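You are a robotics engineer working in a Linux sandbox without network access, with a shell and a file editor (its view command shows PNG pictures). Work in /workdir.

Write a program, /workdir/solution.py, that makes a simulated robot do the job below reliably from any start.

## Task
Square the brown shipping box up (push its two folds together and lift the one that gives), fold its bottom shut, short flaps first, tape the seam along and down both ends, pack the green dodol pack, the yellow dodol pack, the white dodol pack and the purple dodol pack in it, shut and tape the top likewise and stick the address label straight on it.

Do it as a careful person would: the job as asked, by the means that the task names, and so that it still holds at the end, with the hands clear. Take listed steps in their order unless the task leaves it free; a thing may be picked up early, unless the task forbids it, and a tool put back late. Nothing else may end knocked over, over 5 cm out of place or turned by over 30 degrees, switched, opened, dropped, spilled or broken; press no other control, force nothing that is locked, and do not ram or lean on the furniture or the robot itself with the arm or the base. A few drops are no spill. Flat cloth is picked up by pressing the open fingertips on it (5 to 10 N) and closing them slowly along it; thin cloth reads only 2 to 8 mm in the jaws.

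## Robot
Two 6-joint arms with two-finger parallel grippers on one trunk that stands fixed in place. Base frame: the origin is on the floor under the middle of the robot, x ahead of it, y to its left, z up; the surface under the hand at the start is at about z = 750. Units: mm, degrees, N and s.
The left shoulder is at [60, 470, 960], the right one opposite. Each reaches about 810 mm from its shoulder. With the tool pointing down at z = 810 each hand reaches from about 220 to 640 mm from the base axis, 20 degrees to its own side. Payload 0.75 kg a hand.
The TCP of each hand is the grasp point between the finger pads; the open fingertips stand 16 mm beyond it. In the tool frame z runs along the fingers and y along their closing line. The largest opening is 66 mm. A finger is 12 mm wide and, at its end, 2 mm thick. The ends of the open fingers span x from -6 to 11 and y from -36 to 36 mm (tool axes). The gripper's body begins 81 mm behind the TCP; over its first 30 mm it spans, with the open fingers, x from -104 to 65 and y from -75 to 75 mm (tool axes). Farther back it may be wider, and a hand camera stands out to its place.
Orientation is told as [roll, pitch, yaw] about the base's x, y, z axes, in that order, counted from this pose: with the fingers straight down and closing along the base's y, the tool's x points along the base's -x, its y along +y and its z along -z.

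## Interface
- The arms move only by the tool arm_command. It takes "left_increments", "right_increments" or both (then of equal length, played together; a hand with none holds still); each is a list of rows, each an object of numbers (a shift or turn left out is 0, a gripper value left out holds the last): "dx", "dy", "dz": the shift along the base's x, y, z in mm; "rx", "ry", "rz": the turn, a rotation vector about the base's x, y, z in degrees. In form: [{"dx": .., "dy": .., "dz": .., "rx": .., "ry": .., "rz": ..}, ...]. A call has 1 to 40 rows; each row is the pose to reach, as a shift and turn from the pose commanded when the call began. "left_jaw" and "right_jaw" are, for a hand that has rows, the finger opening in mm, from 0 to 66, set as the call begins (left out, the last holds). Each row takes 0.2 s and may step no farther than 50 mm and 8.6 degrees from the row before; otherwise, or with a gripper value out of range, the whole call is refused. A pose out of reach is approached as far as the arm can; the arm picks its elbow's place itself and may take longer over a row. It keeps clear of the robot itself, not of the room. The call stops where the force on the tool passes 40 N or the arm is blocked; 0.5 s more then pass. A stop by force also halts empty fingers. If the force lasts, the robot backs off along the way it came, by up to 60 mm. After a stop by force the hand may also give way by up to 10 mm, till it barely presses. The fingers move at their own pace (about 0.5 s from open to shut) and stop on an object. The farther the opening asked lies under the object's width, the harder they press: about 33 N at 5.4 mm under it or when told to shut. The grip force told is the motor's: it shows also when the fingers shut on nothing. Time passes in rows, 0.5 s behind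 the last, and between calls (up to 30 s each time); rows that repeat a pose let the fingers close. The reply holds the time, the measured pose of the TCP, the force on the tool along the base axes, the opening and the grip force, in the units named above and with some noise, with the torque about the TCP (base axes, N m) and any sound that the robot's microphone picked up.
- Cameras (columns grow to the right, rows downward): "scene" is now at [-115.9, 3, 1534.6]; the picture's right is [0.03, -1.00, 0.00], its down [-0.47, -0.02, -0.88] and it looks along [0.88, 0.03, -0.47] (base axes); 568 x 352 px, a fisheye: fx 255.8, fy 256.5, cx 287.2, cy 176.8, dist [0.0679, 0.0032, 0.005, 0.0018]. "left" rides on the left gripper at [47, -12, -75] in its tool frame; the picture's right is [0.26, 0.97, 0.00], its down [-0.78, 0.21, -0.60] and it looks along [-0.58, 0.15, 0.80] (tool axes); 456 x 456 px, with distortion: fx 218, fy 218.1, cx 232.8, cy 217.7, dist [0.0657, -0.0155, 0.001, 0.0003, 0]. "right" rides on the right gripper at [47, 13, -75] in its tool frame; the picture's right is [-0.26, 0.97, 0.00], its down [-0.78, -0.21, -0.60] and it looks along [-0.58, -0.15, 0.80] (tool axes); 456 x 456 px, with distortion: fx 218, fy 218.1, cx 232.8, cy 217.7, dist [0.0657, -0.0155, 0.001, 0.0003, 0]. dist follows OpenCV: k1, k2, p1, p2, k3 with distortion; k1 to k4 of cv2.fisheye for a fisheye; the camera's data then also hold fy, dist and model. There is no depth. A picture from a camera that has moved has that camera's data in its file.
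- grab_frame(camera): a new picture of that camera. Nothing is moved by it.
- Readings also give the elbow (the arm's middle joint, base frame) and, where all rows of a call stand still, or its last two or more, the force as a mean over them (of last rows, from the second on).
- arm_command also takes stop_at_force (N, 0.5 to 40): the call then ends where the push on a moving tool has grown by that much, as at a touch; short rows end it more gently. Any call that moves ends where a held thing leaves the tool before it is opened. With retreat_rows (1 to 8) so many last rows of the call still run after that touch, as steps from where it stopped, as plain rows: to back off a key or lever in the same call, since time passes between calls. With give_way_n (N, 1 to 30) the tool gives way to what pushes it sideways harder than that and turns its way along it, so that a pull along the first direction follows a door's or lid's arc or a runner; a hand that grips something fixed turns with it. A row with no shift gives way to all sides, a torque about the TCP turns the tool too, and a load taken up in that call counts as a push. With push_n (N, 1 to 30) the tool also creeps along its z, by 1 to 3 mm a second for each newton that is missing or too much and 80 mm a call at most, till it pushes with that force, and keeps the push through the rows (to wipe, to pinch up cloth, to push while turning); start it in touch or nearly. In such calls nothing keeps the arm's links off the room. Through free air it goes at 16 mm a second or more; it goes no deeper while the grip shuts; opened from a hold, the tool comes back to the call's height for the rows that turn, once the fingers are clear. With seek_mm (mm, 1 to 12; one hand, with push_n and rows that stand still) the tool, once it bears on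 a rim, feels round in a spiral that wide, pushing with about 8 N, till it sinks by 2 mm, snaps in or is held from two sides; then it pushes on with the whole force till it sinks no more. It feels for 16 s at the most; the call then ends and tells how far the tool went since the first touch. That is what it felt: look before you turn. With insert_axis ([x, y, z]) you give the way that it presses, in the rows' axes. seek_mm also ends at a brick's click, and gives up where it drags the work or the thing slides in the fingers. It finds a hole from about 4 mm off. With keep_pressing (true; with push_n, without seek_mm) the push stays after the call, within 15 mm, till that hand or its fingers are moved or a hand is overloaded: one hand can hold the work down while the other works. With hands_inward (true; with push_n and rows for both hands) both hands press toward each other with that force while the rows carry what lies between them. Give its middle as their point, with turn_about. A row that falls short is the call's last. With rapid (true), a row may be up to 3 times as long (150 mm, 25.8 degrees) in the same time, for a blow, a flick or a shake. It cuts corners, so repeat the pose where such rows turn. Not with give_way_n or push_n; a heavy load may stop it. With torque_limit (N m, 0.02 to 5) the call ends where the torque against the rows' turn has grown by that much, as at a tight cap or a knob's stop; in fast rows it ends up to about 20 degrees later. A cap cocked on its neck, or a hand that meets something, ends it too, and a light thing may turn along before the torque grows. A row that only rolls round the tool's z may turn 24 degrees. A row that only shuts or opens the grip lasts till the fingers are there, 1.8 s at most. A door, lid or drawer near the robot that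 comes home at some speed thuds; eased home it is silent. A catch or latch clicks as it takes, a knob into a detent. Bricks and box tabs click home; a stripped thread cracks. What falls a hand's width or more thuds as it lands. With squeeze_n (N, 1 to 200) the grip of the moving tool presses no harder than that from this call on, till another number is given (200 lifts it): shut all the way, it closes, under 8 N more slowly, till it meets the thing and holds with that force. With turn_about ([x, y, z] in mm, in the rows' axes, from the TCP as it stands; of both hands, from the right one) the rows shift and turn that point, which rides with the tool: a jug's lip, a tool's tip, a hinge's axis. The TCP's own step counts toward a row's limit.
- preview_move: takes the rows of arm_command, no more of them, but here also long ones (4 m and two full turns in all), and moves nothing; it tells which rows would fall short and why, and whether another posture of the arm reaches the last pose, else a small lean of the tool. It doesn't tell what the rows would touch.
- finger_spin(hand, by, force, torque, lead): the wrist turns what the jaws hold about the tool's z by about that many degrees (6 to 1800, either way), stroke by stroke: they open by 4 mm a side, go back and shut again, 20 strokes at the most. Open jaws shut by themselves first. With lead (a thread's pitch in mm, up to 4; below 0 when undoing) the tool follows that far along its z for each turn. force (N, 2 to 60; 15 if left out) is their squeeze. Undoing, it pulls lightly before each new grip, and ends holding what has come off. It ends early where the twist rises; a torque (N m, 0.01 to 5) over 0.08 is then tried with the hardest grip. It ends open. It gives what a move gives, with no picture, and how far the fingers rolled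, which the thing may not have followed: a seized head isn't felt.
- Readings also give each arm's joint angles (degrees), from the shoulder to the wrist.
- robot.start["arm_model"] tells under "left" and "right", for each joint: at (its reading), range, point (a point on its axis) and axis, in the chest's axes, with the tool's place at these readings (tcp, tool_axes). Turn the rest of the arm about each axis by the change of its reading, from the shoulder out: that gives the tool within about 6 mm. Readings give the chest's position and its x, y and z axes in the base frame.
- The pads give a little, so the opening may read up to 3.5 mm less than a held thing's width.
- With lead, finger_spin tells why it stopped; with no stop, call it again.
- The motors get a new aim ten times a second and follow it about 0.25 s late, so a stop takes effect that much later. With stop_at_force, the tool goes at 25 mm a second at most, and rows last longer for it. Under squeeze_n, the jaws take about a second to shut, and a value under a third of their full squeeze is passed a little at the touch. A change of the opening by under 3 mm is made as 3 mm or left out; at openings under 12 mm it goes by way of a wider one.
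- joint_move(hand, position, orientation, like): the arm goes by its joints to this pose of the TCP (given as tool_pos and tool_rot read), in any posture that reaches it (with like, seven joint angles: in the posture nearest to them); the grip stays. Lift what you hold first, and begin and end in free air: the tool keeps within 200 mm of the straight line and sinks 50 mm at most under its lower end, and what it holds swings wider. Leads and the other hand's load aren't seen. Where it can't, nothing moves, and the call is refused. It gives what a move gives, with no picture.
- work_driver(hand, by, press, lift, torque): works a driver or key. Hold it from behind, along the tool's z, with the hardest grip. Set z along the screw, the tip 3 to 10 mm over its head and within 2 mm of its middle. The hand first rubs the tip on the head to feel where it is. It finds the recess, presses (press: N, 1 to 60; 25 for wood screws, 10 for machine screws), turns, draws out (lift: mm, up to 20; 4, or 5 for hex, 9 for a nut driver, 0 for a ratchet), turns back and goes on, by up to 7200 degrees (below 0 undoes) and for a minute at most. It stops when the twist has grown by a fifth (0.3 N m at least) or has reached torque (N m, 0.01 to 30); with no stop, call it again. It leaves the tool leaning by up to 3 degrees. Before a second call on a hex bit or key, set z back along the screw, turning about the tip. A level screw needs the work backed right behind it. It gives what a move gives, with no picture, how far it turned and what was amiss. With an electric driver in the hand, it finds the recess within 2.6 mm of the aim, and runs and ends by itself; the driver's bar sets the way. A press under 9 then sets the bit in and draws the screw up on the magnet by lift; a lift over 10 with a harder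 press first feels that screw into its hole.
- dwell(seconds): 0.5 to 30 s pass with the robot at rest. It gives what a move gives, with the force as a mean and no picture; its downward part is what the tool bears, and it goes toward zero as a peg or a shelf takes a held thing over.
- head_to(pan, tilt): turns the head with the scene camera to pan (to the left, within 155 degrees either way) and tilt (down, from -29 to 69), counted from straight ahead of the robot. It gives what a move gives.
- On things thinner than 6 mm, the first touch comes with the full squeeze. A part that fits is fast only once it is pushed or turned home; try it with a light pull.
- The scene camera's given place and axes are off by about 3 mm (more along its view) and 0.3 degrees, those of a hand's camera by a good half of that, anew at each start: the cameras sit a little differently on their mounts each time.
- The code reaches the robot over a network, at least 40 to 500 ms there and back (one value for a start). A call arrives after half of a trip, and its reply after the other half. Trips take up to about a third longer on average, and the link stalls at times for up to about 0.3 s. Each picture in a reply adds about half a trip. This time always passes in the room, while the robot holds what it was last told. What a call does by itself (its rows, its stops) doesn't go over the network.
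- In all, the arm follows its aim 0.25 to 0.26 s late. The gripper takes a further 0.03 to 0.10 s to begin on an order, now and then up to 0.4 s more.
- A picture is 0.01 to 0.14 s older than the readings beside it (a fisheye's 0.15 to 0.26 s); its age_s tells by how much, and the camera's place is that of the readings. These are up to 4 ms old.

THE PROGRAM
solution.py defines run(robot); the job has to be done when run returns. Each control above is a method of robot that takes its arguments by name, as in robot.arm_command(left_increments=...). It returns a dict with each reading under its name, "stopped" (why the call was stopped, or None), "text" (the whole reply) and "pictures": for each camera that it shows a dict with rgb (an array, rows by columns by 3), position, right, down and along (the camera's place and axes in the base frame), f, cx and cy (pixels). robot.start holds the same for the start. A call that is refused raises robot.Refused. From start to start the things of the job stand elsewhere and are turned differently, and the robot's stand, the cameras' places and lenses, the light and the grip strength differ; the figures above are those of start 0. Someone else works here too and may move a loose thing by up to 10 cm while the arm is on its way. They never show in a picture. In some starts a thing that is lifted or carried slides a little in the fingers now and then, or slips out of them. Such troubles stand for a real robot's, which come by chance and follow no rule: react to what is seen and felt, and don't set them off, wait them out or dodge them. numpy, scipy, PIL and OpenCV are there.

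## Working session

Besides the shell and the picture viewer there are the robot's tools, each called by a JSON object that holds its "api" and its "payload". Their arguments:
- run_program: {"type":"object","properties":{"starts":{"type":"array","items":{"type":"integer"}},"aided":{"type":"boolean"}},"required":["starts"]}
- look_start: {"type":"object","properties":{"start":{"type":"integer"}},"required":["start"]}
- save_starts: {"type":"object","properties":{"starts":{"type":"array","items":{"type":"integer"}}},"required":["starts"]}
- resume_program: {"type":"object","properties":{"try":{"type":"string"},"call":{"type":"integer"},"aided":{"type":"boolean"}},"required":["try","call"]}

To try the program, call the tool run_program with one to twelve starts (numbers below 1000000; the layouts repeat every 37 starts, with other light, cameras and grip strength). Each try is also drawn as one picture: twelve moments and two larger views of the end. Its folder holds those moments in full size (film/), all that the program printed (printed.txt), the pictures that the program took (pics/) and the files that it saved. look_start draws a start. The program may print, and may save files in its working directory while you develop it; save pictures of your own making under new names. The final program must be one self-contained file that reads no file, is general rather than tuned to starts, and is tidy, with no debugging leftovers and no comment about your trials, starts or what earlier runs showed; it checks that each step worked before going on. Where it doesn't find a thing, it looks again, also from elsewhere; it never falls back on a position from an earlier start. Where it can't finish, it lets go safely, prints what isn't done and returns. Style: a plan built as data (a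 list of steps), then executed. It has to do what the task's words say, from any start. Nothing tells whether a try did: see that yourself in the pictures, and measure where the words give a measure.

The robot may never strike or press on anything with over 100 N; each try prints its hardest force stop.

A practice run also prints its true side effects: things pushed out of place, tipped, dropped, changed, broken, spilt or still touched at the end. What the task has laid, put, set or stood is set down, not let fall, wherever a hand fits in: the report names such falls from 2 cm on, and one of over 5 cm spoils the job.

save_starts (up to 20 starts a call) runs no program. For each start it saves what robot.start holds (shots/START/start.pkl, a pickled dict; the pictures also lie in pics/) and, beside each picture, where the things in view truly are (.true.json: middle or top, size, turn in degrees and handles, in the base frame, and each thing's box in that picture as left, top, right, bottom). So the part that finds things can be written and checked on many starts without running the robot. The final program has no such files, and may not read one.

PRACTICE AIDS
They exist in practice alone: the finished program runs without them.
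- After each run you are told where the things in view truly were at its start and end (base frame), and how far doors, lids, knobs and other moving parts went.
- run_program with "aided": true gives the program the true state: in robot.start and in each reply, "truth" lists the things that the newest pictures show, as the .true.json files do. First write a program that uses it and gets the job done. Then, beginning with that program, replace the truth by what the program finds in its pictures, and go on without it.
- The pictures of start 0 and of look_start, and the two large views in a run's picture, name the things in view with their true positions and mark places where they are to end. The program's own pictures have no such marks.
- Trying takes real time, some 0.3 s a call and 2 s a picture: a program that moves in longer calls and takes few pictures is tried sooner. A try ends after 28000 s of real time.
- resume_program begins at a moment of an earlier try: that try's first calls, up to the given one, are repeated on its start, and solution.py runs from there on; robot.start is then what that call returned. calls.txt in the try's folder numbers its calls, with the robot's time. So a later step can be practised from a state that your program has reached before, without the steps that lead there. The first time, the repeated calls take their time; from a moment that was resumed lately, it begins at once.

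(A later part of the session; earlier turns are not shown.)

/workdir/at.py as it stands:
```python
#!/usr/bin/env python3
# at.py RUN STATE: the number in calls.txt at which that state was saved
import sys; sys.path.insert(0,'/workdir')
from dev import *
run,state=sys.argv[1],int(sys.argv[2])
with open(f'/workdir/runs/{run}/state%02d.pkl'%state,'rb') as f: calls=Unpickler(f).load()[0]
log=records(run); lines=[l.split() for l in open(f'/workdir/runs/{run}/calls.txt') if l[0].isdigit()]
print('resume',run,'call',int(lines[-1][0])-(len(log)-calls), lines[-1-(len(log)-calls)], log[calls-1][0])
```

```bash
cd /workdir; ls; wc -l prog/*
```

```text
__pycache__
at.py
bd.sh
dev.py
dry.py
dryall.sh
ed.py
exp
mk.sh
mont.py
old
pics
prog
runs
shots
solution.py
src
start0
tables.json
tables0.json
v
    17 prog/00_head.py
   251 prog/10_geometry.py
   207 prog/20_shapes.py
   238 prog/30_arms.py
   279 prog/40_view.py
   260 prog/50_world.py
   386 prog/60_paths.py
   177 prog/70_room.py
   373 prog/80_steps.py
    44 prog/90_run.py
    99 prog/95_debug.py
    47 prog/96_devrun.py
  2378 total
```

```bash
cd /workdir; cat exp/t1.py; echo ------; cat exp/t2.py; echo -----; cat bd.sh; cat prog/96_devrun*; cat prog/95_debug*
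```

```text
def resync(world, box, left_place, right_push, H=None):
    """after a resume in mid-step"""
    world.box = box
    L, R = world["left"], world["right"]
    R.hold("gun", small_move(vec(0.1, -10.7, -0.7, 0, -1, 9)) @ inv(GUN_GRASP)); R.tip = apply(R.in_hand, ROLLER); L.tip = vec(11, 0, 16)
    for arm, (T, push) in ((L, left_place), (R, right_push(R.in_hand))):
        q = arm.nearest(T, arm.q); arm.aim_q = arm.q; arm.told = arm.order(q, push)
        angles = Rotation.from_matrix(arm.told[:3, :3] @ TOOL_DOWN).as_euler("xyz", degrees=True)
        world.call("joint_move", hand=arm.hand, position=arm.told[:3, 3].tolist(), orientation=angles.tolist(), like=np.insert(q, 2, 0).tolist())

def roller_at(box, gun, x, z, tilt, push=(0, 0), y=0):
    R = rot(Y, -tilt) @ np.column_stack([-UP, X, -Y])
    return box.lid @ touching(R, (x, y, z), ROLLER) @ inv(gun), box.lid[:3, :3] @ vec(push[0], 0, push[1])

def tell(world):
    R = world["right"]; G = inv(world.box.lid) @ R.T @ R.in_hand
    print(apply(G, ROLLER).round().astype(int).tolist(), R.opening, " ".join(s[7:] for s in world.sounds), end=" | "); world.sounds.clear()
------
def resync(world, box, left_place, right_push, H=None):
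    """after a resume in mid-step"""
    world.box = box
    L, R = world["left"], world["right"]
    R.hold("gun", small_move(vec(0.1, -10.7, -0.7, 0, -1, 9)) @ inv(GUN_GRASP)); R.tip = apply(R.in_hand, ROLLER); L.tip = vec(11, 0, 16)
    for arm, (T, push) in ((L, left_place), (R, right_push(R.in_hand))):
        q = arm.nearest(T, arm.q); arm.aim_q = arm.q; arm.told = arm.order(q, push)
        angles = Rotation.from_matrix(arm.told[:3, :3] @ TOOL_DOWN).as_euler("xyz", degrees=True)
        world.call("joint_move", hand=arm.hand, position=arm.told[:3, 3].tolist(), orientation=angles.tolist(), like=np.insert(q, 2, 0).tolist())

def roller_at(box, gun, x, z, tilt, push=(0, 0), y=0):
    R = rot(Y, -tilt) @ np.column_stack([-UP, X, -Y])
    return box.lid @ touching(R, (x, y, z), ROLLER) @ inv(gun), box.lid[:3, :3] @ vec(push[0], 0, push[1])

def tell(world):
    R = world["right"]; G = inv(world.box.lid) @ R.T @ R.in_hand
    print(apply(G, ROLLER).round().astype(int).tolist(), R.opening, " ".join(s[7:] for s in world.sounds), end=" | "); world.sounds.clear()
def before(world):
    box = Box("bottom up", level(379, -46, 750, -25), 91, SHUT)
    resync(world, box, holding_seam(box)["steady"][-1], lambda H: roller_at(box, H, -80, 10, 46, (0, -9)))
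    R = world["right"]; at = functools.partial(roller_at, box, R.in_hand)
    def step(*p, **k): world.go({"right": list(p)}, **dict(dict(step=4, turn=3), **k)); tell(world)
    for x, t in ((-92, 48), (-104, 50), (-113, 52)): step(at(x, 10, t, (0, -9)))
    for a, f in ((30, 6), (60, 4), (90, 3)): step(at(-113.5 - 10 * sin(a), 10 * cos(a), 55, (f * sin(a), -f * cos(a))))
    for z in (-8, -16, -24, -32, -40, -48, -56): step(at(-123.5, z, 57, (3.5, 0)))
    world.look("scene"); world.look("right"); print(TRUTH.get("red tape gun")); world.find_in_hand("right", world.look("scene"), world.look("right")); tell(world)
    step(at(-123.5, -56, 45, (3, 0))); step(at(-125.5, -56, 35, (3, 0))); step(at(-150, -56, 35)); step(at(-160, 20, 20, y=-30), at(-160, 60, 20, y=-160), step=15)
    world.look("scene")
-----
#!/bin/bash
# dev build: bd.sh FIRST UPTO [run whose state FIRST is loaded] [extra file]
cd /workdir
{ cat prog/[0-8]*.py prog/90_*.py prog/95_debug.py prog/96_devrun.py
  echo; echo "FIRST, UPTO, VERBOSE, TRIES = $1, $2, ${V:-1}, ${T:-2}"
  if [ -n "$3" ] && [ "$3" != - ]; then printf 'STATE = "/workdir/runs/%s/state%02d.pkl"\n' $3 ${S:-$1}; else echo "STATE = None"; fi
  [ -n "$4" ] && cat $4; } > solution.py
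python3 -m py_compile solution.py && echo built; if [ -n "$3" ] && [ "$3" != - ]; then python3 at.py $3 ${S:-$1}; fi


def run(robot):
    world = World(Recorder(robot))
    if STATE:
        load_state(world, STATE)
        for arm in world.arms.values(): arm.read(world.reply)
    look = World.find_box
    def find_box(self, *a, **k):
        try: return look(self, *a, **k)
        finally:
            if VERBOSE: print("   ", len(RECORD) - 1, box_report(self))
    World.find_box = find_box
    find = World.find
    def find_thing(self, name, *a):
        find(self, name, *a); T = self.places[name]; P = true_place(name)
        if VERBOSE and self.station is not None and P is not None and (norm(T[:2, 3] - P[:2, 3]) > 7 or abs(wrap(yaw_of(T) - yaw_of(P), 180)) > 3): print("   ", len(RECORD) - 1, name, place_error(T, P, 180))
        return T
    World.find = find_thing
    slide_ = slide_box
    def slide_noted(w, goal, paths):
        if VERBOSE: print("    slide", list(paths), "to %.0f %.0f %.0f" % (*goal[:2, 3], yaw_of(goal)))
        slide_(w, goal, paths)
    globals()["slide_box"] = slide_noted
    in_hand = World.find_in_hand
    def find_in_hand(self, hand, *a):
        H = self[hand].in_hand; in_hand(self, hand, *a); D = self[hand].in_hand @ inv(H)
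        if VERBOSE: print("   ", len(RECORD) - 1, "in hand", self[hand].holds, rotvec(D[:3, :3]), D[:3, 3])
    World.find_in_hand = find_in_hand
    try:
        if "before" in globals(): before(world)
        for index, (task, *actions) in list(enumerate(PLAN))[FIRST:UPTO]:
            t = time.process_time(); world.box_may_be = []
            for attempt in range(TRIES):
                try:
                    if attempt: take_stock(world)
                    for action in actions: action(world)
                    break
                except Failed as e:
                    print("FAILED", len(RECORD) - 1, e, [f.name for f in traceback.extract_tb(e.__traceback__)[1:]], " ".join(s[7:] for s in world.sounds).replace("rip", "r")); save_state(world, 80 + index); world.sounds.clear()
                    for c in ("scene", "left", "right"): world.look(c)
                    print("   ", box_report(world))
            else: return
            if VERBOSE or attempt or world.sounds or index % 5 == 4: print(index, task, "call", len(RECORD) - 1, "t %.0f" % world.reply["time_s"], " ".join(s[7:] for s in world.sounds).replace("rip", "r"))
            world.sounds.clear(); save_state(world, index + 1)
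        if "after" in globals(): after(world)
    except Exception: traceback.print_exc(file=sys.stdout)


# ---------------------------------------------------------------- development only
import pickle, sys, time, traceback, os
np.set_printoptions(precision=1, suppress=True, linewidth=200)
TRUTH, RECORD, OFFLINE = {}, [], False


class Recorder:
    def __init__(self, robot):
        self.robot, self.Refused, self.start = robot, robot.Refused, robot.start
        if len(robot.start.get("pictures", {})) < 3:
            self.start = dict(robot.start, pictures=pickle.load(open("/workdir/shots/0/start.pkl", "rb"))["pictures"])
            if "left_tool_pos" not in self.start: self.start = dict(robot.dwell(seconds=0.5), pictures=self.start["pictures"])
        self.note("start", {}, self.start)

    def note(self, name, arguments, reply):
        TRUTH.update({x["name"].replace("brown shipping box", "box"): dict(x, call=len(RECORD)) for x in reply.get("truth", [])})
        if OFFLINE: RECORD.append(None); return
        r = dict(reply)
        r["pictures"] = {c: dict(p, rgb=cv2.imencode(".png", np.asarray(p["rgb"]))[1]) for c, p in reply.get("pictures", {}).items()}
        RECORD.append(None)
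        with open("record.pkl", "ab") as f: pickle.dump((name, {k: v for k, v in arguments.items() if "increments" not in k}, r), f)

    def __getattr__(self, name):
        def call(**arguments):
            try: reply = getattr(self.robot, name)(**arguments)
            except self.Refused as e:
                self.note(name, arguments, {"refused": str(e)}); raise
            self.note(name, arguments, reply)
            return reply
        return call


def true_place(name):
    x = TRUTH.get({"gun": "red tape gun", "feeder": "address label"}.get(name, name + " dodol pack"))
    if x is None: return None
    if name == "feeder": return level(*x["centre"][:2], 825, x["yaw"] + 90) @ inv(LABEL_ON_FEEDER)
    return level(*x["centre"][:2], x["foot_top_z"][0], x["yaw"])


def true_box():
    """pose of the box's own frame (z toward its top), its square angle and flaps, from the newest truth"""
    parts = {k: x for k, x in TRUTH.items() if k == "box" or k.startswith("box ") and "now" in x}
    if not parts: return None
    newest = max(x["call"] for x in parts.values())
    square = 2
    walls = [(x["call"], 180 - x["now"] if "back" in k else x["now"]) for k, x in parts.items() if "wall" in k]
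    if walls: square = max(walls)[1]
    flaps = np.zeros((2, 4)); M = box_solids(square, OPEN, OPEN).middles; P, Q = [], []
    for w, n in enumerate(("front", "right", "back", "left")):
        x = parts.get("box %s wall" % n if w else "box")
        if x and x["call"] == newest: P.append(M[w]); Q.append(x["centre"])
        for e, s in ((0, -1), (1, 1)):
            x = parts.get("box %s %s flap" % (n, ("bottom", "top")[e]))
            if x: flaps[e, w] = x["now"]
            if x and x["call"] == newest: P.append(M[w] + UP * s * HALF_HEIGHT[w]); Q.append(x["pivot"])
    P, Q = np.array(P), np.array(Q, float)
    if len(P) < 3 or np.linalg.svd(P - P.mean(0))[1][1] < 20: return None
    R = Rotation.align_vectors(Q - Q.mean(0), P - P.mean(0))[0].as_matrix()
    return pose(R, Q.mean(0) - R @ P.mean(0)), square, flaps


def place_error(A, B, period=360):
    return "-" if B is None else "%.1f %.1f %.1f" % (*(A[:2, 3] - B[:2, 3]), wrap(yaw_of(A) - yaw_of(B), period))


def box_report(world):
    t = true_box(); B = world.box
    if B is None: return ""
    s = "box %s %.0f %.0f %.0f sq %.0f %s" % (B.stance[0], *B.place[:2, 3], yaw_of(B.place), B.square, B.flaps.round().astype(int))
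    if t is None: return s
    T, square, flaps = t; D = inv(B.middle) @ T; own = T[:3, :3].T @ B.middle[:3, :3]
    end = int(own[2, 2] > 0); N = np.array([-Y, -X, Y, X]); order = [int(np.argmax(N @ own @ n)) for n in N]
    e = inv(B.place)[:3, :3] @ (B.middle[:3, 3] - T[:3, 3])
    return s + " TRUE sq %.0f %s err %.1f %.1f %.1f yaw %.1f tilt %.0f" % (square, flaps[end][order].round().astype(int), *e, wrap(yaw_of(B.middle) - yaw_of(T), 180), acos(abs(D[2, 2]))) + (" low %s" % flaps[1 - end].round().astype(int) if np.abs(flaps[1 - end] - 90 * (B.stance == "upright")).max() > 4 else "")


def save_state(world, index):
    if OFFLINE: return
    state = {k: v for k, v in vars(world).items() if k not in ("robot", "reply")}
    with open("state%02d.pkl" % index, "wb") as f: Pickler(f).dump((len(RECORD), state, dict(TRUTH)))


class Pickler(pickle.Pickler):
    def persistent_id(self, x):
        if isinstance(x, type) and x.__name__ in ("Arm", "Chain", "Box", "Solids", "View", "Layout"): return x.__name__


class Unpickler(pickle.Unpickler):
    def persistent_load(self, name): return globals()[name]


def load_state(world, path):
    with open(path, "rb") as f: calls, state, truth = Unpickler(f).load()
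    vars(world).update(state); TRUTH.update({k: dict(x, call=-1) for k, x in truth.items()})
    return calls
```

```bash
cd /workdir; cat prog/00_head.py prog/10_geometry.py prog/20_shapes.py
```

```text
"""Squares a flat shipping box up, shuts and tapes its bottom, packs it, shuts and tapes its top and labels it."""

import contextlib
import functools
import itertools
import math
import re

import cv2
import numpy as np
from scipy.spatial.transform import Rotation


class Failed(Exception):
    """A step did not work."""


# ---------------------------------------------------------------- geometry (mm, degrees)

X, Y, UP = np.eye(3)
SIDE = {"left": 1.0, "right": -1.0}
OTHER = {"left": "right", "right": "left"}


def vec(*v):
    return np.array(v, float)


def norm(v):
    return math.sqrt(np.dot(v, v))


def unit(v):
    return np.asarray(v, float) / norm(v)


def sin(degrees):
    return math.sin(math.radians(degrees))


def cos(degrees):
    return math.cos(math.radians(degrees))


def atan(y, x):
    return math.degrees(math.atan2(y, x))


def acos(x):
    return math.degrees(math.acos(max(-1.0, min(1.0, x))))


def wrap(degrees, period=360.0):
    return (degrees + period / 2) % period - period / 2


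def cross(a, b):
    return vec(a[1] * b[2] - a[2] * b[1], a[2] * b[0] - a[0] * b[2], a[0] * b[1] - a[1] * b[0])


def from_rotvec(v):
    return cv2.Rodrigues(np.radians(np.asarray(v, float)))[0]


def rotvec(R):
    return np.degrees(cv2.Rodrigues(np.ascontiguousarray(R))[0].ravel())


def rot(axis, degrees):
    return from_rotvec(unit(axis) * degrees)


def pose(R=None, p=None):
    T = np.eye(4)
    if R is not None:
        T[:3, :3] = R
    if p is not None:
        T[:3, 3] = p
    return T


def level(x, y, z, yaw):
    return pose(rot(UP, yaw), (x, y, z))


def small_move(p):
    """The pose of three turns and three shifts."""
    return pose(from_rotvec(p[:3]), p[3:6])


def yaw_of(T):
    return atan(T[1, 0], T[0, 0])


def inv(T):
    return pose(T[:3, :3].T, -T[:3, :3].T @ T[:3, 3])


def apply(T, points):
    return np.asarray(points, float) @ T[:3, :3].T + T[:3, 3]


def shifted(T, d):
    return pose(T[:3, :3], T[:3, 3] + d)


def raised(T, height):
    return shifted(T, UP * height)


def backed(T, distance):
    return shifted(T, -distance * T[:3, 2])


def blend(A, B, t):
    R = from_rotvec(t * rotvec(B[:3, :3] @ A[:3, :3].T)) @ A[:3, :3]
    return pose(R, A[:3, 3] + t * (B[:3, 3] - A[:3, 3]))


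def gap(A, B):
    """Distance and angle between two poses."""
    return norm(A[:3, 3] - B[:3, 3]), acos(((A[:3, :3] * B[:3, :3]).sum() - 1) / 2)


def lean(bearing, tilt):
    """The direction that leans from straight down toward a bearing."""
    return vec(cos(bearing) * sin(tilt), sin(bearing) * sin(tilt), -cos(tilt))


def tool_axes(along, closing):
    """Axes of a tool whose fingers point `along` and close as nearly as can be along `closing`."""
    z = unit(along)
    y = unit(closing - z * np.dot(closing, z))
    return np.column_stack([cross(y, z), y, z])


def touching(R, point, part):
    """The tool pose with axes R that has its point `part` on `point`."""
    return pose(R, point - R @ np.asarray(part, float))


def pushing(place):
    """A place on a path is a pose, or a pose and the force to push with there."""
    return place if isinstance(place, tuple) else (place, np.zeros(3))


def spaced(starts, paths, step, turn):
    """The paths of one or two hands cut into rows of pose and push that keep in step with each other."""
    rows, at = {h: [] for h in paths}, {h: pushing(place) for h, place in starts.items()}
    for i in range(max(map(len, paths.values()))):
        to = {h: pushing(p[min(i, len(p) - 1)]) for h, p in paths.items()}
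        n = math.ceil(max(max(*np.divide(gap(at[h][0], to[h][0]), (step, turn)), norm(at[h][1] - to[h][1]) / 3, 1)
                          for h in paths))
        for h in paths:
            rows[h] += [(blend(at[h][0], to[h][0], k / n), at[h][1] + k / n * (to[h][1] - at[h][1]))
                        for k in range(1, n + 1)]
        at = to
    return rows


def whole(path):
    """A path is a dict of named legs, each a list of places."""
    return [place for leg in path.values() for place in leg]


def along(path, step=30.0, turn=7.0):
    """Closely spaced poses of one path."""
    poses = [pushing(place)[0] for place in path]
    return [T for T, _ in spaced({0: poses[0]}, {0: poses}, step, turn)[0]]


# ---------------------------------------------------------------- arm kinematics

UPPER_ARM, UPPER_ARM_BEND, FOREARM, HAND_LENGTH = 305.9, 11.31, 300.0, 199.8
JOINT_LOW = vec(-175, -104, 22, -175, -105, -175)
JOINT_HIGH = vec(175, 70, 178, 175, 126, 175)
TOOL_DOWN = np.diag([-1.0, 1.0, -1.0])


def turn_zy(a, b):
    """A turn about z, then one about the turned y."""
    ca, sa, cb, sb = cos(a), sin(a), cos(b), sin(b)
    return np.array([[ca * cb, -sa, ca * sb], [sa * cb, ca, sa * sb], [-sb, 0, cb]])


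def joint_margin(q):
    return float(min((q - JOINT_LOW).min(), (JOINT_HIGH - q).min()))


class Chain:
    """The links and the six joints of an arm."""

    def __init__(self, hand):
        self.hand, self.sign, self.shoulder = hand, -SIDE[hand], vec(59.7, 470 * SIDE[hand], 960)

    def forward(self, q):
        """Tool pose, elbow and wrist."""
        s = self.sign
        elbow = self.shoulder + turn_zy(s * q[0], q[1] + UPPER_ARM_BEND)[:, 2] * UPPER_ARM
        R = turn_zy(s * q[0], q[1] + q[2])
        wrist = elbow + R[:, 2] * FOREARM
        R = R @ turn_zy(s * q[3], q[4]) @ turn_zy(s * q[5], 0)
        return pose(R, wrist + R[:, 2] * HAND_LENGTH), elbow, wrist

    def tool(self, q):
        return self.forward(q)[0]

    def postures(self, T):
        """Both wrist postures for a tool pose, within the joints' ranges or not; none if it is too far."""
        s, w = self.sign, T[:3, 3] - T[:3, 2] * HAND_LENGTH - self.shoulder
        d = norm(w)
        if not 60 < d < UPPER_ARM + FOREARM:
            return []
        swing = atan(w[1], w[0])
        q1 = acos(w[2] / d) - acos((UPPER_ARM ** 2 + d * d - FOREARM ** 2) / (2 * UPPER_ARM * d)) - UPPER_ARM_BEND
        q2 = 180 - acos((UPPER_ARM ** 2 + FOREARM ** 2 - d * d) / (2 * UPPER_ARM * FOREARM)) + UPPER_ARM_BEND
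        M = turn_zy(swing, q1 + q2).T @ T[:3, :3]
        a, b, c = atan(M[1, 2], M[0, 2]), acos(M[2, 2]), atan(M[2, 1], -M[2, 0])
        return [vec(s * swing, q1, q2, s * a, b, s * c),
                vec(s * swing, q1, q2, s * wrap(a + 180), -b, s * wrap(c + 180))]

    def nearest(self, T, like):
        return min(self.postures(T), key=lambda q: np.abs(wrap(q - like))[3:].sum(), default=None)

    def follow(self, poses, q, margin=1.5):
        """Joint angles along closely spaced poses from the posture q on; None where the arm cannot follow."""
        course = []
        for T in poses:
            last, q = q, self.nearest(T, q)
            if q is None or joint_margin(q) < margin or np.abs(q - last).max() > 45:
                return None
            course.append(q)
        return course

    def courses(self, path, margin=3.0):
        """The ways in which the joints can take the tool along a path."""
        if not all(self.postures(pushing(place)[0]) for place in path):
            return []
        poses = along(path)
        return [course for q in self.postures(poses[0]) for course in [self.follow(poses, q, margin)] if course]

    def torques(self, q, load, push, tip):
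        """What each joint bears (N m) with a held `load` (kg, middle) while the tool's point `tip` pushes."""
        T, elbow, wrist = self.forward(q)
        s, shoulder = self.sign, self.shoulder
        pitch, forearm = rot(UP, s * q[0])[:, 1], unit(wrist - elbow)
        axes = np.array([s * UP, pitch, pitch, s * forearm, rot(forearm, s * q[3]) @ pitch, s * T[:3, 2]])
        origins = np.array([shoulder, shoulder, elbow, wrist, wrist, wrist])
        torques, weight = np.zeros(6), -9.81 * UP
        for force, at, joints in ((0.8 * weight, shoulder + 0.75 * (elbow - shoulder), 2),
                                  (0.75 * weight, elbow + 0.55 * (wrist - elbow), 3),
                                  (0.9 * weight, apply(T, (-8, 0, -120)), 6),
                                  (load[0] * weight, apply(T, load[1]), 6), (-push, apply(T, tip), 6)):
            torques[:joints] += (axes[:joints] * np.cross((at - origins[:joints]) / 1000, force)).sum(1)
        return torques

    def clearance(self, course, points, obstacles, needed=-math.inf):
        """How near the points of the hand, and the forearm, come to the obstacles; gives up once below `needed`."""
        least = math.inf
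        for q in course:
            T, elbow, wrist = self.forward(q)
            least = min(least, obstacles.clearance(apply(T, points)),
                        obstacles.clearance(np.linspace(elbow, wrist, 12), 90) - 32)
            if least < needed:
                break
        return least


# ---------------------------------------------------------------- shapes of the things and of the robot

class Solids:
    """Blocks and cylinders (round about their own z), each with middle, axes, half sizes and colour."""

    def __init__(self, middles, axes, sizes, colours, rounds=None):
        self.middles, self.axes = np.reshape(middles, (-1, 3)), np.reshape(axes, (-1, 3, 3))
        self.sizes, self.colours = np.reshape(sizes, (-1, 3)), list(colours)
        self.rounds = np.zeros(len(self.colours), bool) if rounds is None else np.array(rounds, bool)

    def __add__(self, other):
        return Solids(np.r_[self.middles, other.middles], np.r_[self.axes, other.axes], np.r_[self.sizes, other.sizes],
                      self.colours + other.colours, np.r_[self.rounds, other.rounds])

    def __getitem__(self, index):
        return Solids(self.middles[index], self.axes[index], self.sizes[index], np.array(self.colours)[index],
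                      self.rounds[index])

    def at(self, T):
        return Solids(apply(T, self.middles), T[:3, :3] @ self.axes, self.sizes, self.colours, self.rounds)

    def grown(self, by):
        return Solids(self.middles, self.axes, self.sizes + by, self.colours, self.rounds)

    def place(self, index, local):
        """Points given as fractions of the half sizes of the solids `index`."""
        return self.middles[index] + np.einsum("nij,nj->ni", self.axes[index], local * self.sizes[index])

    def points(self, pitch=16.0):
        """Points all over the surfaces."""
        index, local = [], []
        for i, size in enumerate(self.sizes):
            grid = np.array(list(itertools.product(*(np.linspace(-1, 1, math.ceil(2 * s / pitch) + 1) for s in size))))
            grid = grid[np.abs(grid).max(1) == 1]
            if self.rounds[i]:
                grid[:, :2] /= np.maximum(np.hypot(grid[:, 0], grid[:, 1]), 1)[:, None]
            index += [i] * len(grid)
            local.append(grid)
        return self.place(index, np.concatenate(local))

    def distance(self, points):
        """From each point to the nearest solid; below zero inside."""
        local = np.abs((points - self.middles[:, None]) @ self.axes)
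        local[self.rounds, :, 0] = np.hypot(local[self.rounds, :, 0], local[self.rounds, :, 1])
        local[self.rounds, :, 1] = 0
        d = local - self.sizes[:, None]
        return (np.sqrt((np.maximum(d, 0) ** 2).sum(-1)) + np.minimum(d.max(-1), 0)).min(0, initial=np.inf)

    def clearance(self, points, enough=60.0):
        """The least distance of any of the points, counted up to `enough`."""
        low, high = points.min(0) - enough, points.max(0) + enough
        extent = np.einsum("pij,pj->pi", np.abs(self.axes), self.sizes)
        near = ((self.middles + extent > low) & (self.middles - extent < high)).all(1)
        return min(enough, self[near].distance(points).min()) if near.any() else enough

    def hits(self, origin, rays):
        """How far each ray goes till it meets each solid (rays by solids); infinite where it misses."""
        o = ((origin - self.middles)[:, None] @ self.axes)
        d = rays @ self.axes
        d[np.abs(d) < 1e-9] = 1e-9
        a, b = (-self.sizes[:, None] - o) / d, (self.sizes[:, None] - o) / d
        near, far = np.minimum(a, b).max(-1), np.maximum(a, b).min(-1)
        for i in np.flatnonzero(self.rounds):
            slope, half = (d[i, :, :2] ** 2).sum(1), d[i, :, :2] @ o[i, 0, :2]
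            root = half ** 2 - slope * (o[i, 0, :2] @ o[i, 0, :2] - self.sizes[i, 0] ** 2)
            near[i] = np.where(root > 0, np.maximum(near[i], (-half - np.sqrt(np.abs(root))) / slope), np.inf)
            far[i] = np.minimum(far[i], (-half + np.sqrt(np.abs(root))) / slope)
        return np.where((near <= far) & (near > 0), near, np.inf).T


def block(colour, low, high):
    return Solids(np.add(low, high) / 2, np.eye(3), np.subtract(high, low) / 2, [colour])


def cylinder(colour, x, y, radius, low, high):
    return Solids((x, y, (low + high) / 2), np.eye(3), (radius, radius, (high - low) / 2), [colour], [True])


def link(start, end, radius):
    axes = tool_axes(end - start, cross(end - start, vec(0.01, 0.02, 1)))
    return Solids((start + end) / 2, axes, (radius, radius, norm(end - start) / 2 + radius / 2), ["robot"], [True])


NOTHING = Solids([], [], [], [])
BENCH_Z, DECK_Z = 750.0, 834.0
BENCH = block("bench", (220, -1500, 700), (1200, 900, BENCH_Z))
STAND = (block("deck", (-300, -620, 700), (180, 620, DECK_Z)) + block("robot", (-300, -60, 700), (-190, 60, 1600))
         + cylinder("robot", 60, 470, 65, 800, 1000) + cylinder("robot", 60, -470, 65, 800, 1000))

# The hand, in the tool's frame. Its fingers taper to a thin tip.
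TIP = vec(3.5, 0, 16)
HAND_BODY = (block("robot", (-30, -75, -105), (15, 75, -75)) + block("robot", (30, -34, -97), (65, 34, -68))
             + block("robot", (-104, -25, -140), (-40, 25, -81)) + block("robot", (-40, -35, -215), (35, 35, -105)))
HAND_BODY_POINTS = HAND_BODY.points()
FINGER_LEVELS = (16, 8, 0, -10, -20, -30, -42, -55, -68)
CAMERA_IN_TOOL = {hand: pose(tool_axes(vec(-0.58, 0.15 * s, 0.8), vec(-0.78, 0.21 * s, -0.6)), (47, -12.5 * s, -75))
                  for hand, s in SIDE.items()}


def finger_section(z):
    """Least x, greatest x and thickness of a finger at this z of the tool."""
    return (np.interp(-z, (-16, 52), (-4, -32)), np.interp(-z, (-16, 52), (11, 31)),
            np.interp(-z, (-16, 30, 55), (2, 20, 25)))


def hand_points(opening):
    fingers = [(x, s * (opening / 2 + y), z) for z in FINGER_LEVELS for low, high, thick in [finger_section(z)]
               for x in np.linspace(low, high, 2 if z > 0 else 4) for y in (0, thick) for s in (-1, 1)]
    return np.r_[fingers, HAND_BODY_POINTS]


def hand_solids(opening):
    solids = HAND_BODY
    for outer, inner in zip(FINGER_LEVELS, FINGER_LEVELS[1:]):
        low, high, thick = finger_section(inner)
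        solids = (solids + block("robot", (low, opening / 2, inner), (high, opening / 2 + thick, outer))
                  + block("robot", (low, -opening / 2 - thick, inner), (high, -opening / 2, outer)))
    return solids


# The box: four walls and eight flaps. Standing, its x runs along the seam, away from the robot.
LENGTH, WIDTH, BOARD, FLAP, SLOT = 220.0, 160.0, 3.5, 81.0, 3.0
RIGHT, NEAR, LEFT, FAR = range(4)
HALF_HEIGHT, OUTWARD = vec(48, 44, 48, 44), np.array([-Y, -X, Y, X])
OPEN, SHUT = np.zeros(4), np.full(4, 90.0)


def box_solids(square, lower, upper):
    """The box about its middle. `square` is 90 once it is squared up; a flap is at 0 in line with its wall."""
    across, outward = vec(-cos(square), sin(square), 0), vec(sin(square), cos(square), 0)
    normal = np.array([-Y, -outward, Y, outward])
    middle = np.array([-across * WIDTH, -X * LENGTH, across * WIDTH, X * LENGTH]) / 2 + normal * BOARD / 2
    lengthwise, up = np.array([X, across, X, across]), np.tile(UP, (4, 1))
    half, thin = vec(LENGTH, WIDTH, LENGTH, WIDTH) / 2, np.full(4, BOARD / 2)
    middles, axes, sizes = [middle], [np.stack([lengthwise, up, normal], -1)], [np.c_[half, HALF_HEIGHT, thin]]
    for flaps, sign in ((lower, -1), (upper, 1)):
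        t = np.radians(flaps)[:, None]
        out, face = sign * up * np.cos(t) - normal * np.sin(t), normal * np.cos(t) + sign * up * np.sin(t)
        middles.append(middle + sign * up * HALF_HEIGHT[:, None] + out * FLAP / 2 + (face - normal) * BOARD / 2)
        axes.append(np.stack([lengthwise, out, face], -1))
        sizes.append(np.c_[half - SLOT, np.full(4, FLAP / 2), thin])
    return Solids(np.concatenate(middles), np.concatenate(axes), np.concatenate(sizes), ["card"] * 12)


class Box:
    """The box's stance ("lying", "bottom up" or "upright"), its place on the bench and how it is folded.

    Lying, the x of its place runs from the left fold to the right one; standing, `flaps` are the upper ones.
    """

    def __init__(self, stance, place, square=90.0, flaps=OPEN):
        self.stance, self.place, self.square, self.flaps = stance, place, square, np.array(flaps, float)

    def but(self, **changes):
        return Box(**dict(vars(self), **changes))

    def bent(self, change):
        return self.but(square=self.square + change[0], flaps=self.flaps + change[1:])

    @property
    def looseness(self):
        """How far the walls and the upper flaps may have moved unseen."""
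        walls = self.stance != "upright" and self.square > 5 and self.flaps.min() < 70
        return 0.01 + np.r_[5 * walls, 8 * (self.flaps < 70) * (self.stance != "lying")]

    @property
    def frame(self):
        """Its middle in the frame of its place."""
        if self.stance == "lying":
            return pose(np.column_stack([-X, UP, Y]), UP * (BOARD + WIDTH / 2 * sin(self.square)))
        return pose(None, UP * (HALF_HEIGHT[0] + (FLAP if self.stance == "bottom up" else 2)))

    @property
    def middle(self):
        return self.place @ self.frame

    @property
    def lid(self):
        """The middle of the upper face, once that is shut."""
        return raised(self.middle, HALF_HEIGHT[0] + BOARD)

    def body(self):
        return box_solids(self.square, SHUT if self.stance == "upright" else OPEN, self.flaps)

    def shape(self):
        return self.body().at(self.frame)

    def solids(self):
        return self.body().at(self.middle)


# A pack, the feeder and the gun have their frames on the bench under their middles; x is along the long side of a
# pack, into the feeder from its label's side, and toward the gun's roller.
PACK_SIZE = vec(85, 48, 36)
PACK_COLOURS = ("green", "yellow", "white", "purple")
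FEEDER = block("slate", (-59, -60, 0), (59, 60, 74.5))
LABEL = block("white", (-45, -30, -0.2), (45, 30, 0.2))
LABEL_ON_FEEDER = pose(None, (-37, 0, 75))
GUN = (cylinder("red", 35.5, 8, 36, 5, 55) + cylinder("tape", 35.5, 8, 54.5, 5, 53)
       + block("red", (-153, -28.8, 11), (-22, -7.2, 47)) + cylinder("black", 141, -50, 11, 4, 55)
       + block("steel", (-38, -38, 0), (130, 0, 3)) + block("steel", (85, -38, 0), (130, -22, 53)))
ROLLER = vec(141, -50, 29)
SHAPES = {colour: block(colour, PACK_SIZE * (-0.5, -0.5, 0), PACK_SIZE * (0.5, 0.5, 1)) for colour in PACK_COLOURS}
SHAPES.update(feeder=FEEDER + LABEL.at(LABEL_ON_FEEDER), gun=GUN, label=LABEL)
MASSES = dict(dict.fromkeys(PACK_COLOURS, 0.15), gun=0.4)
```

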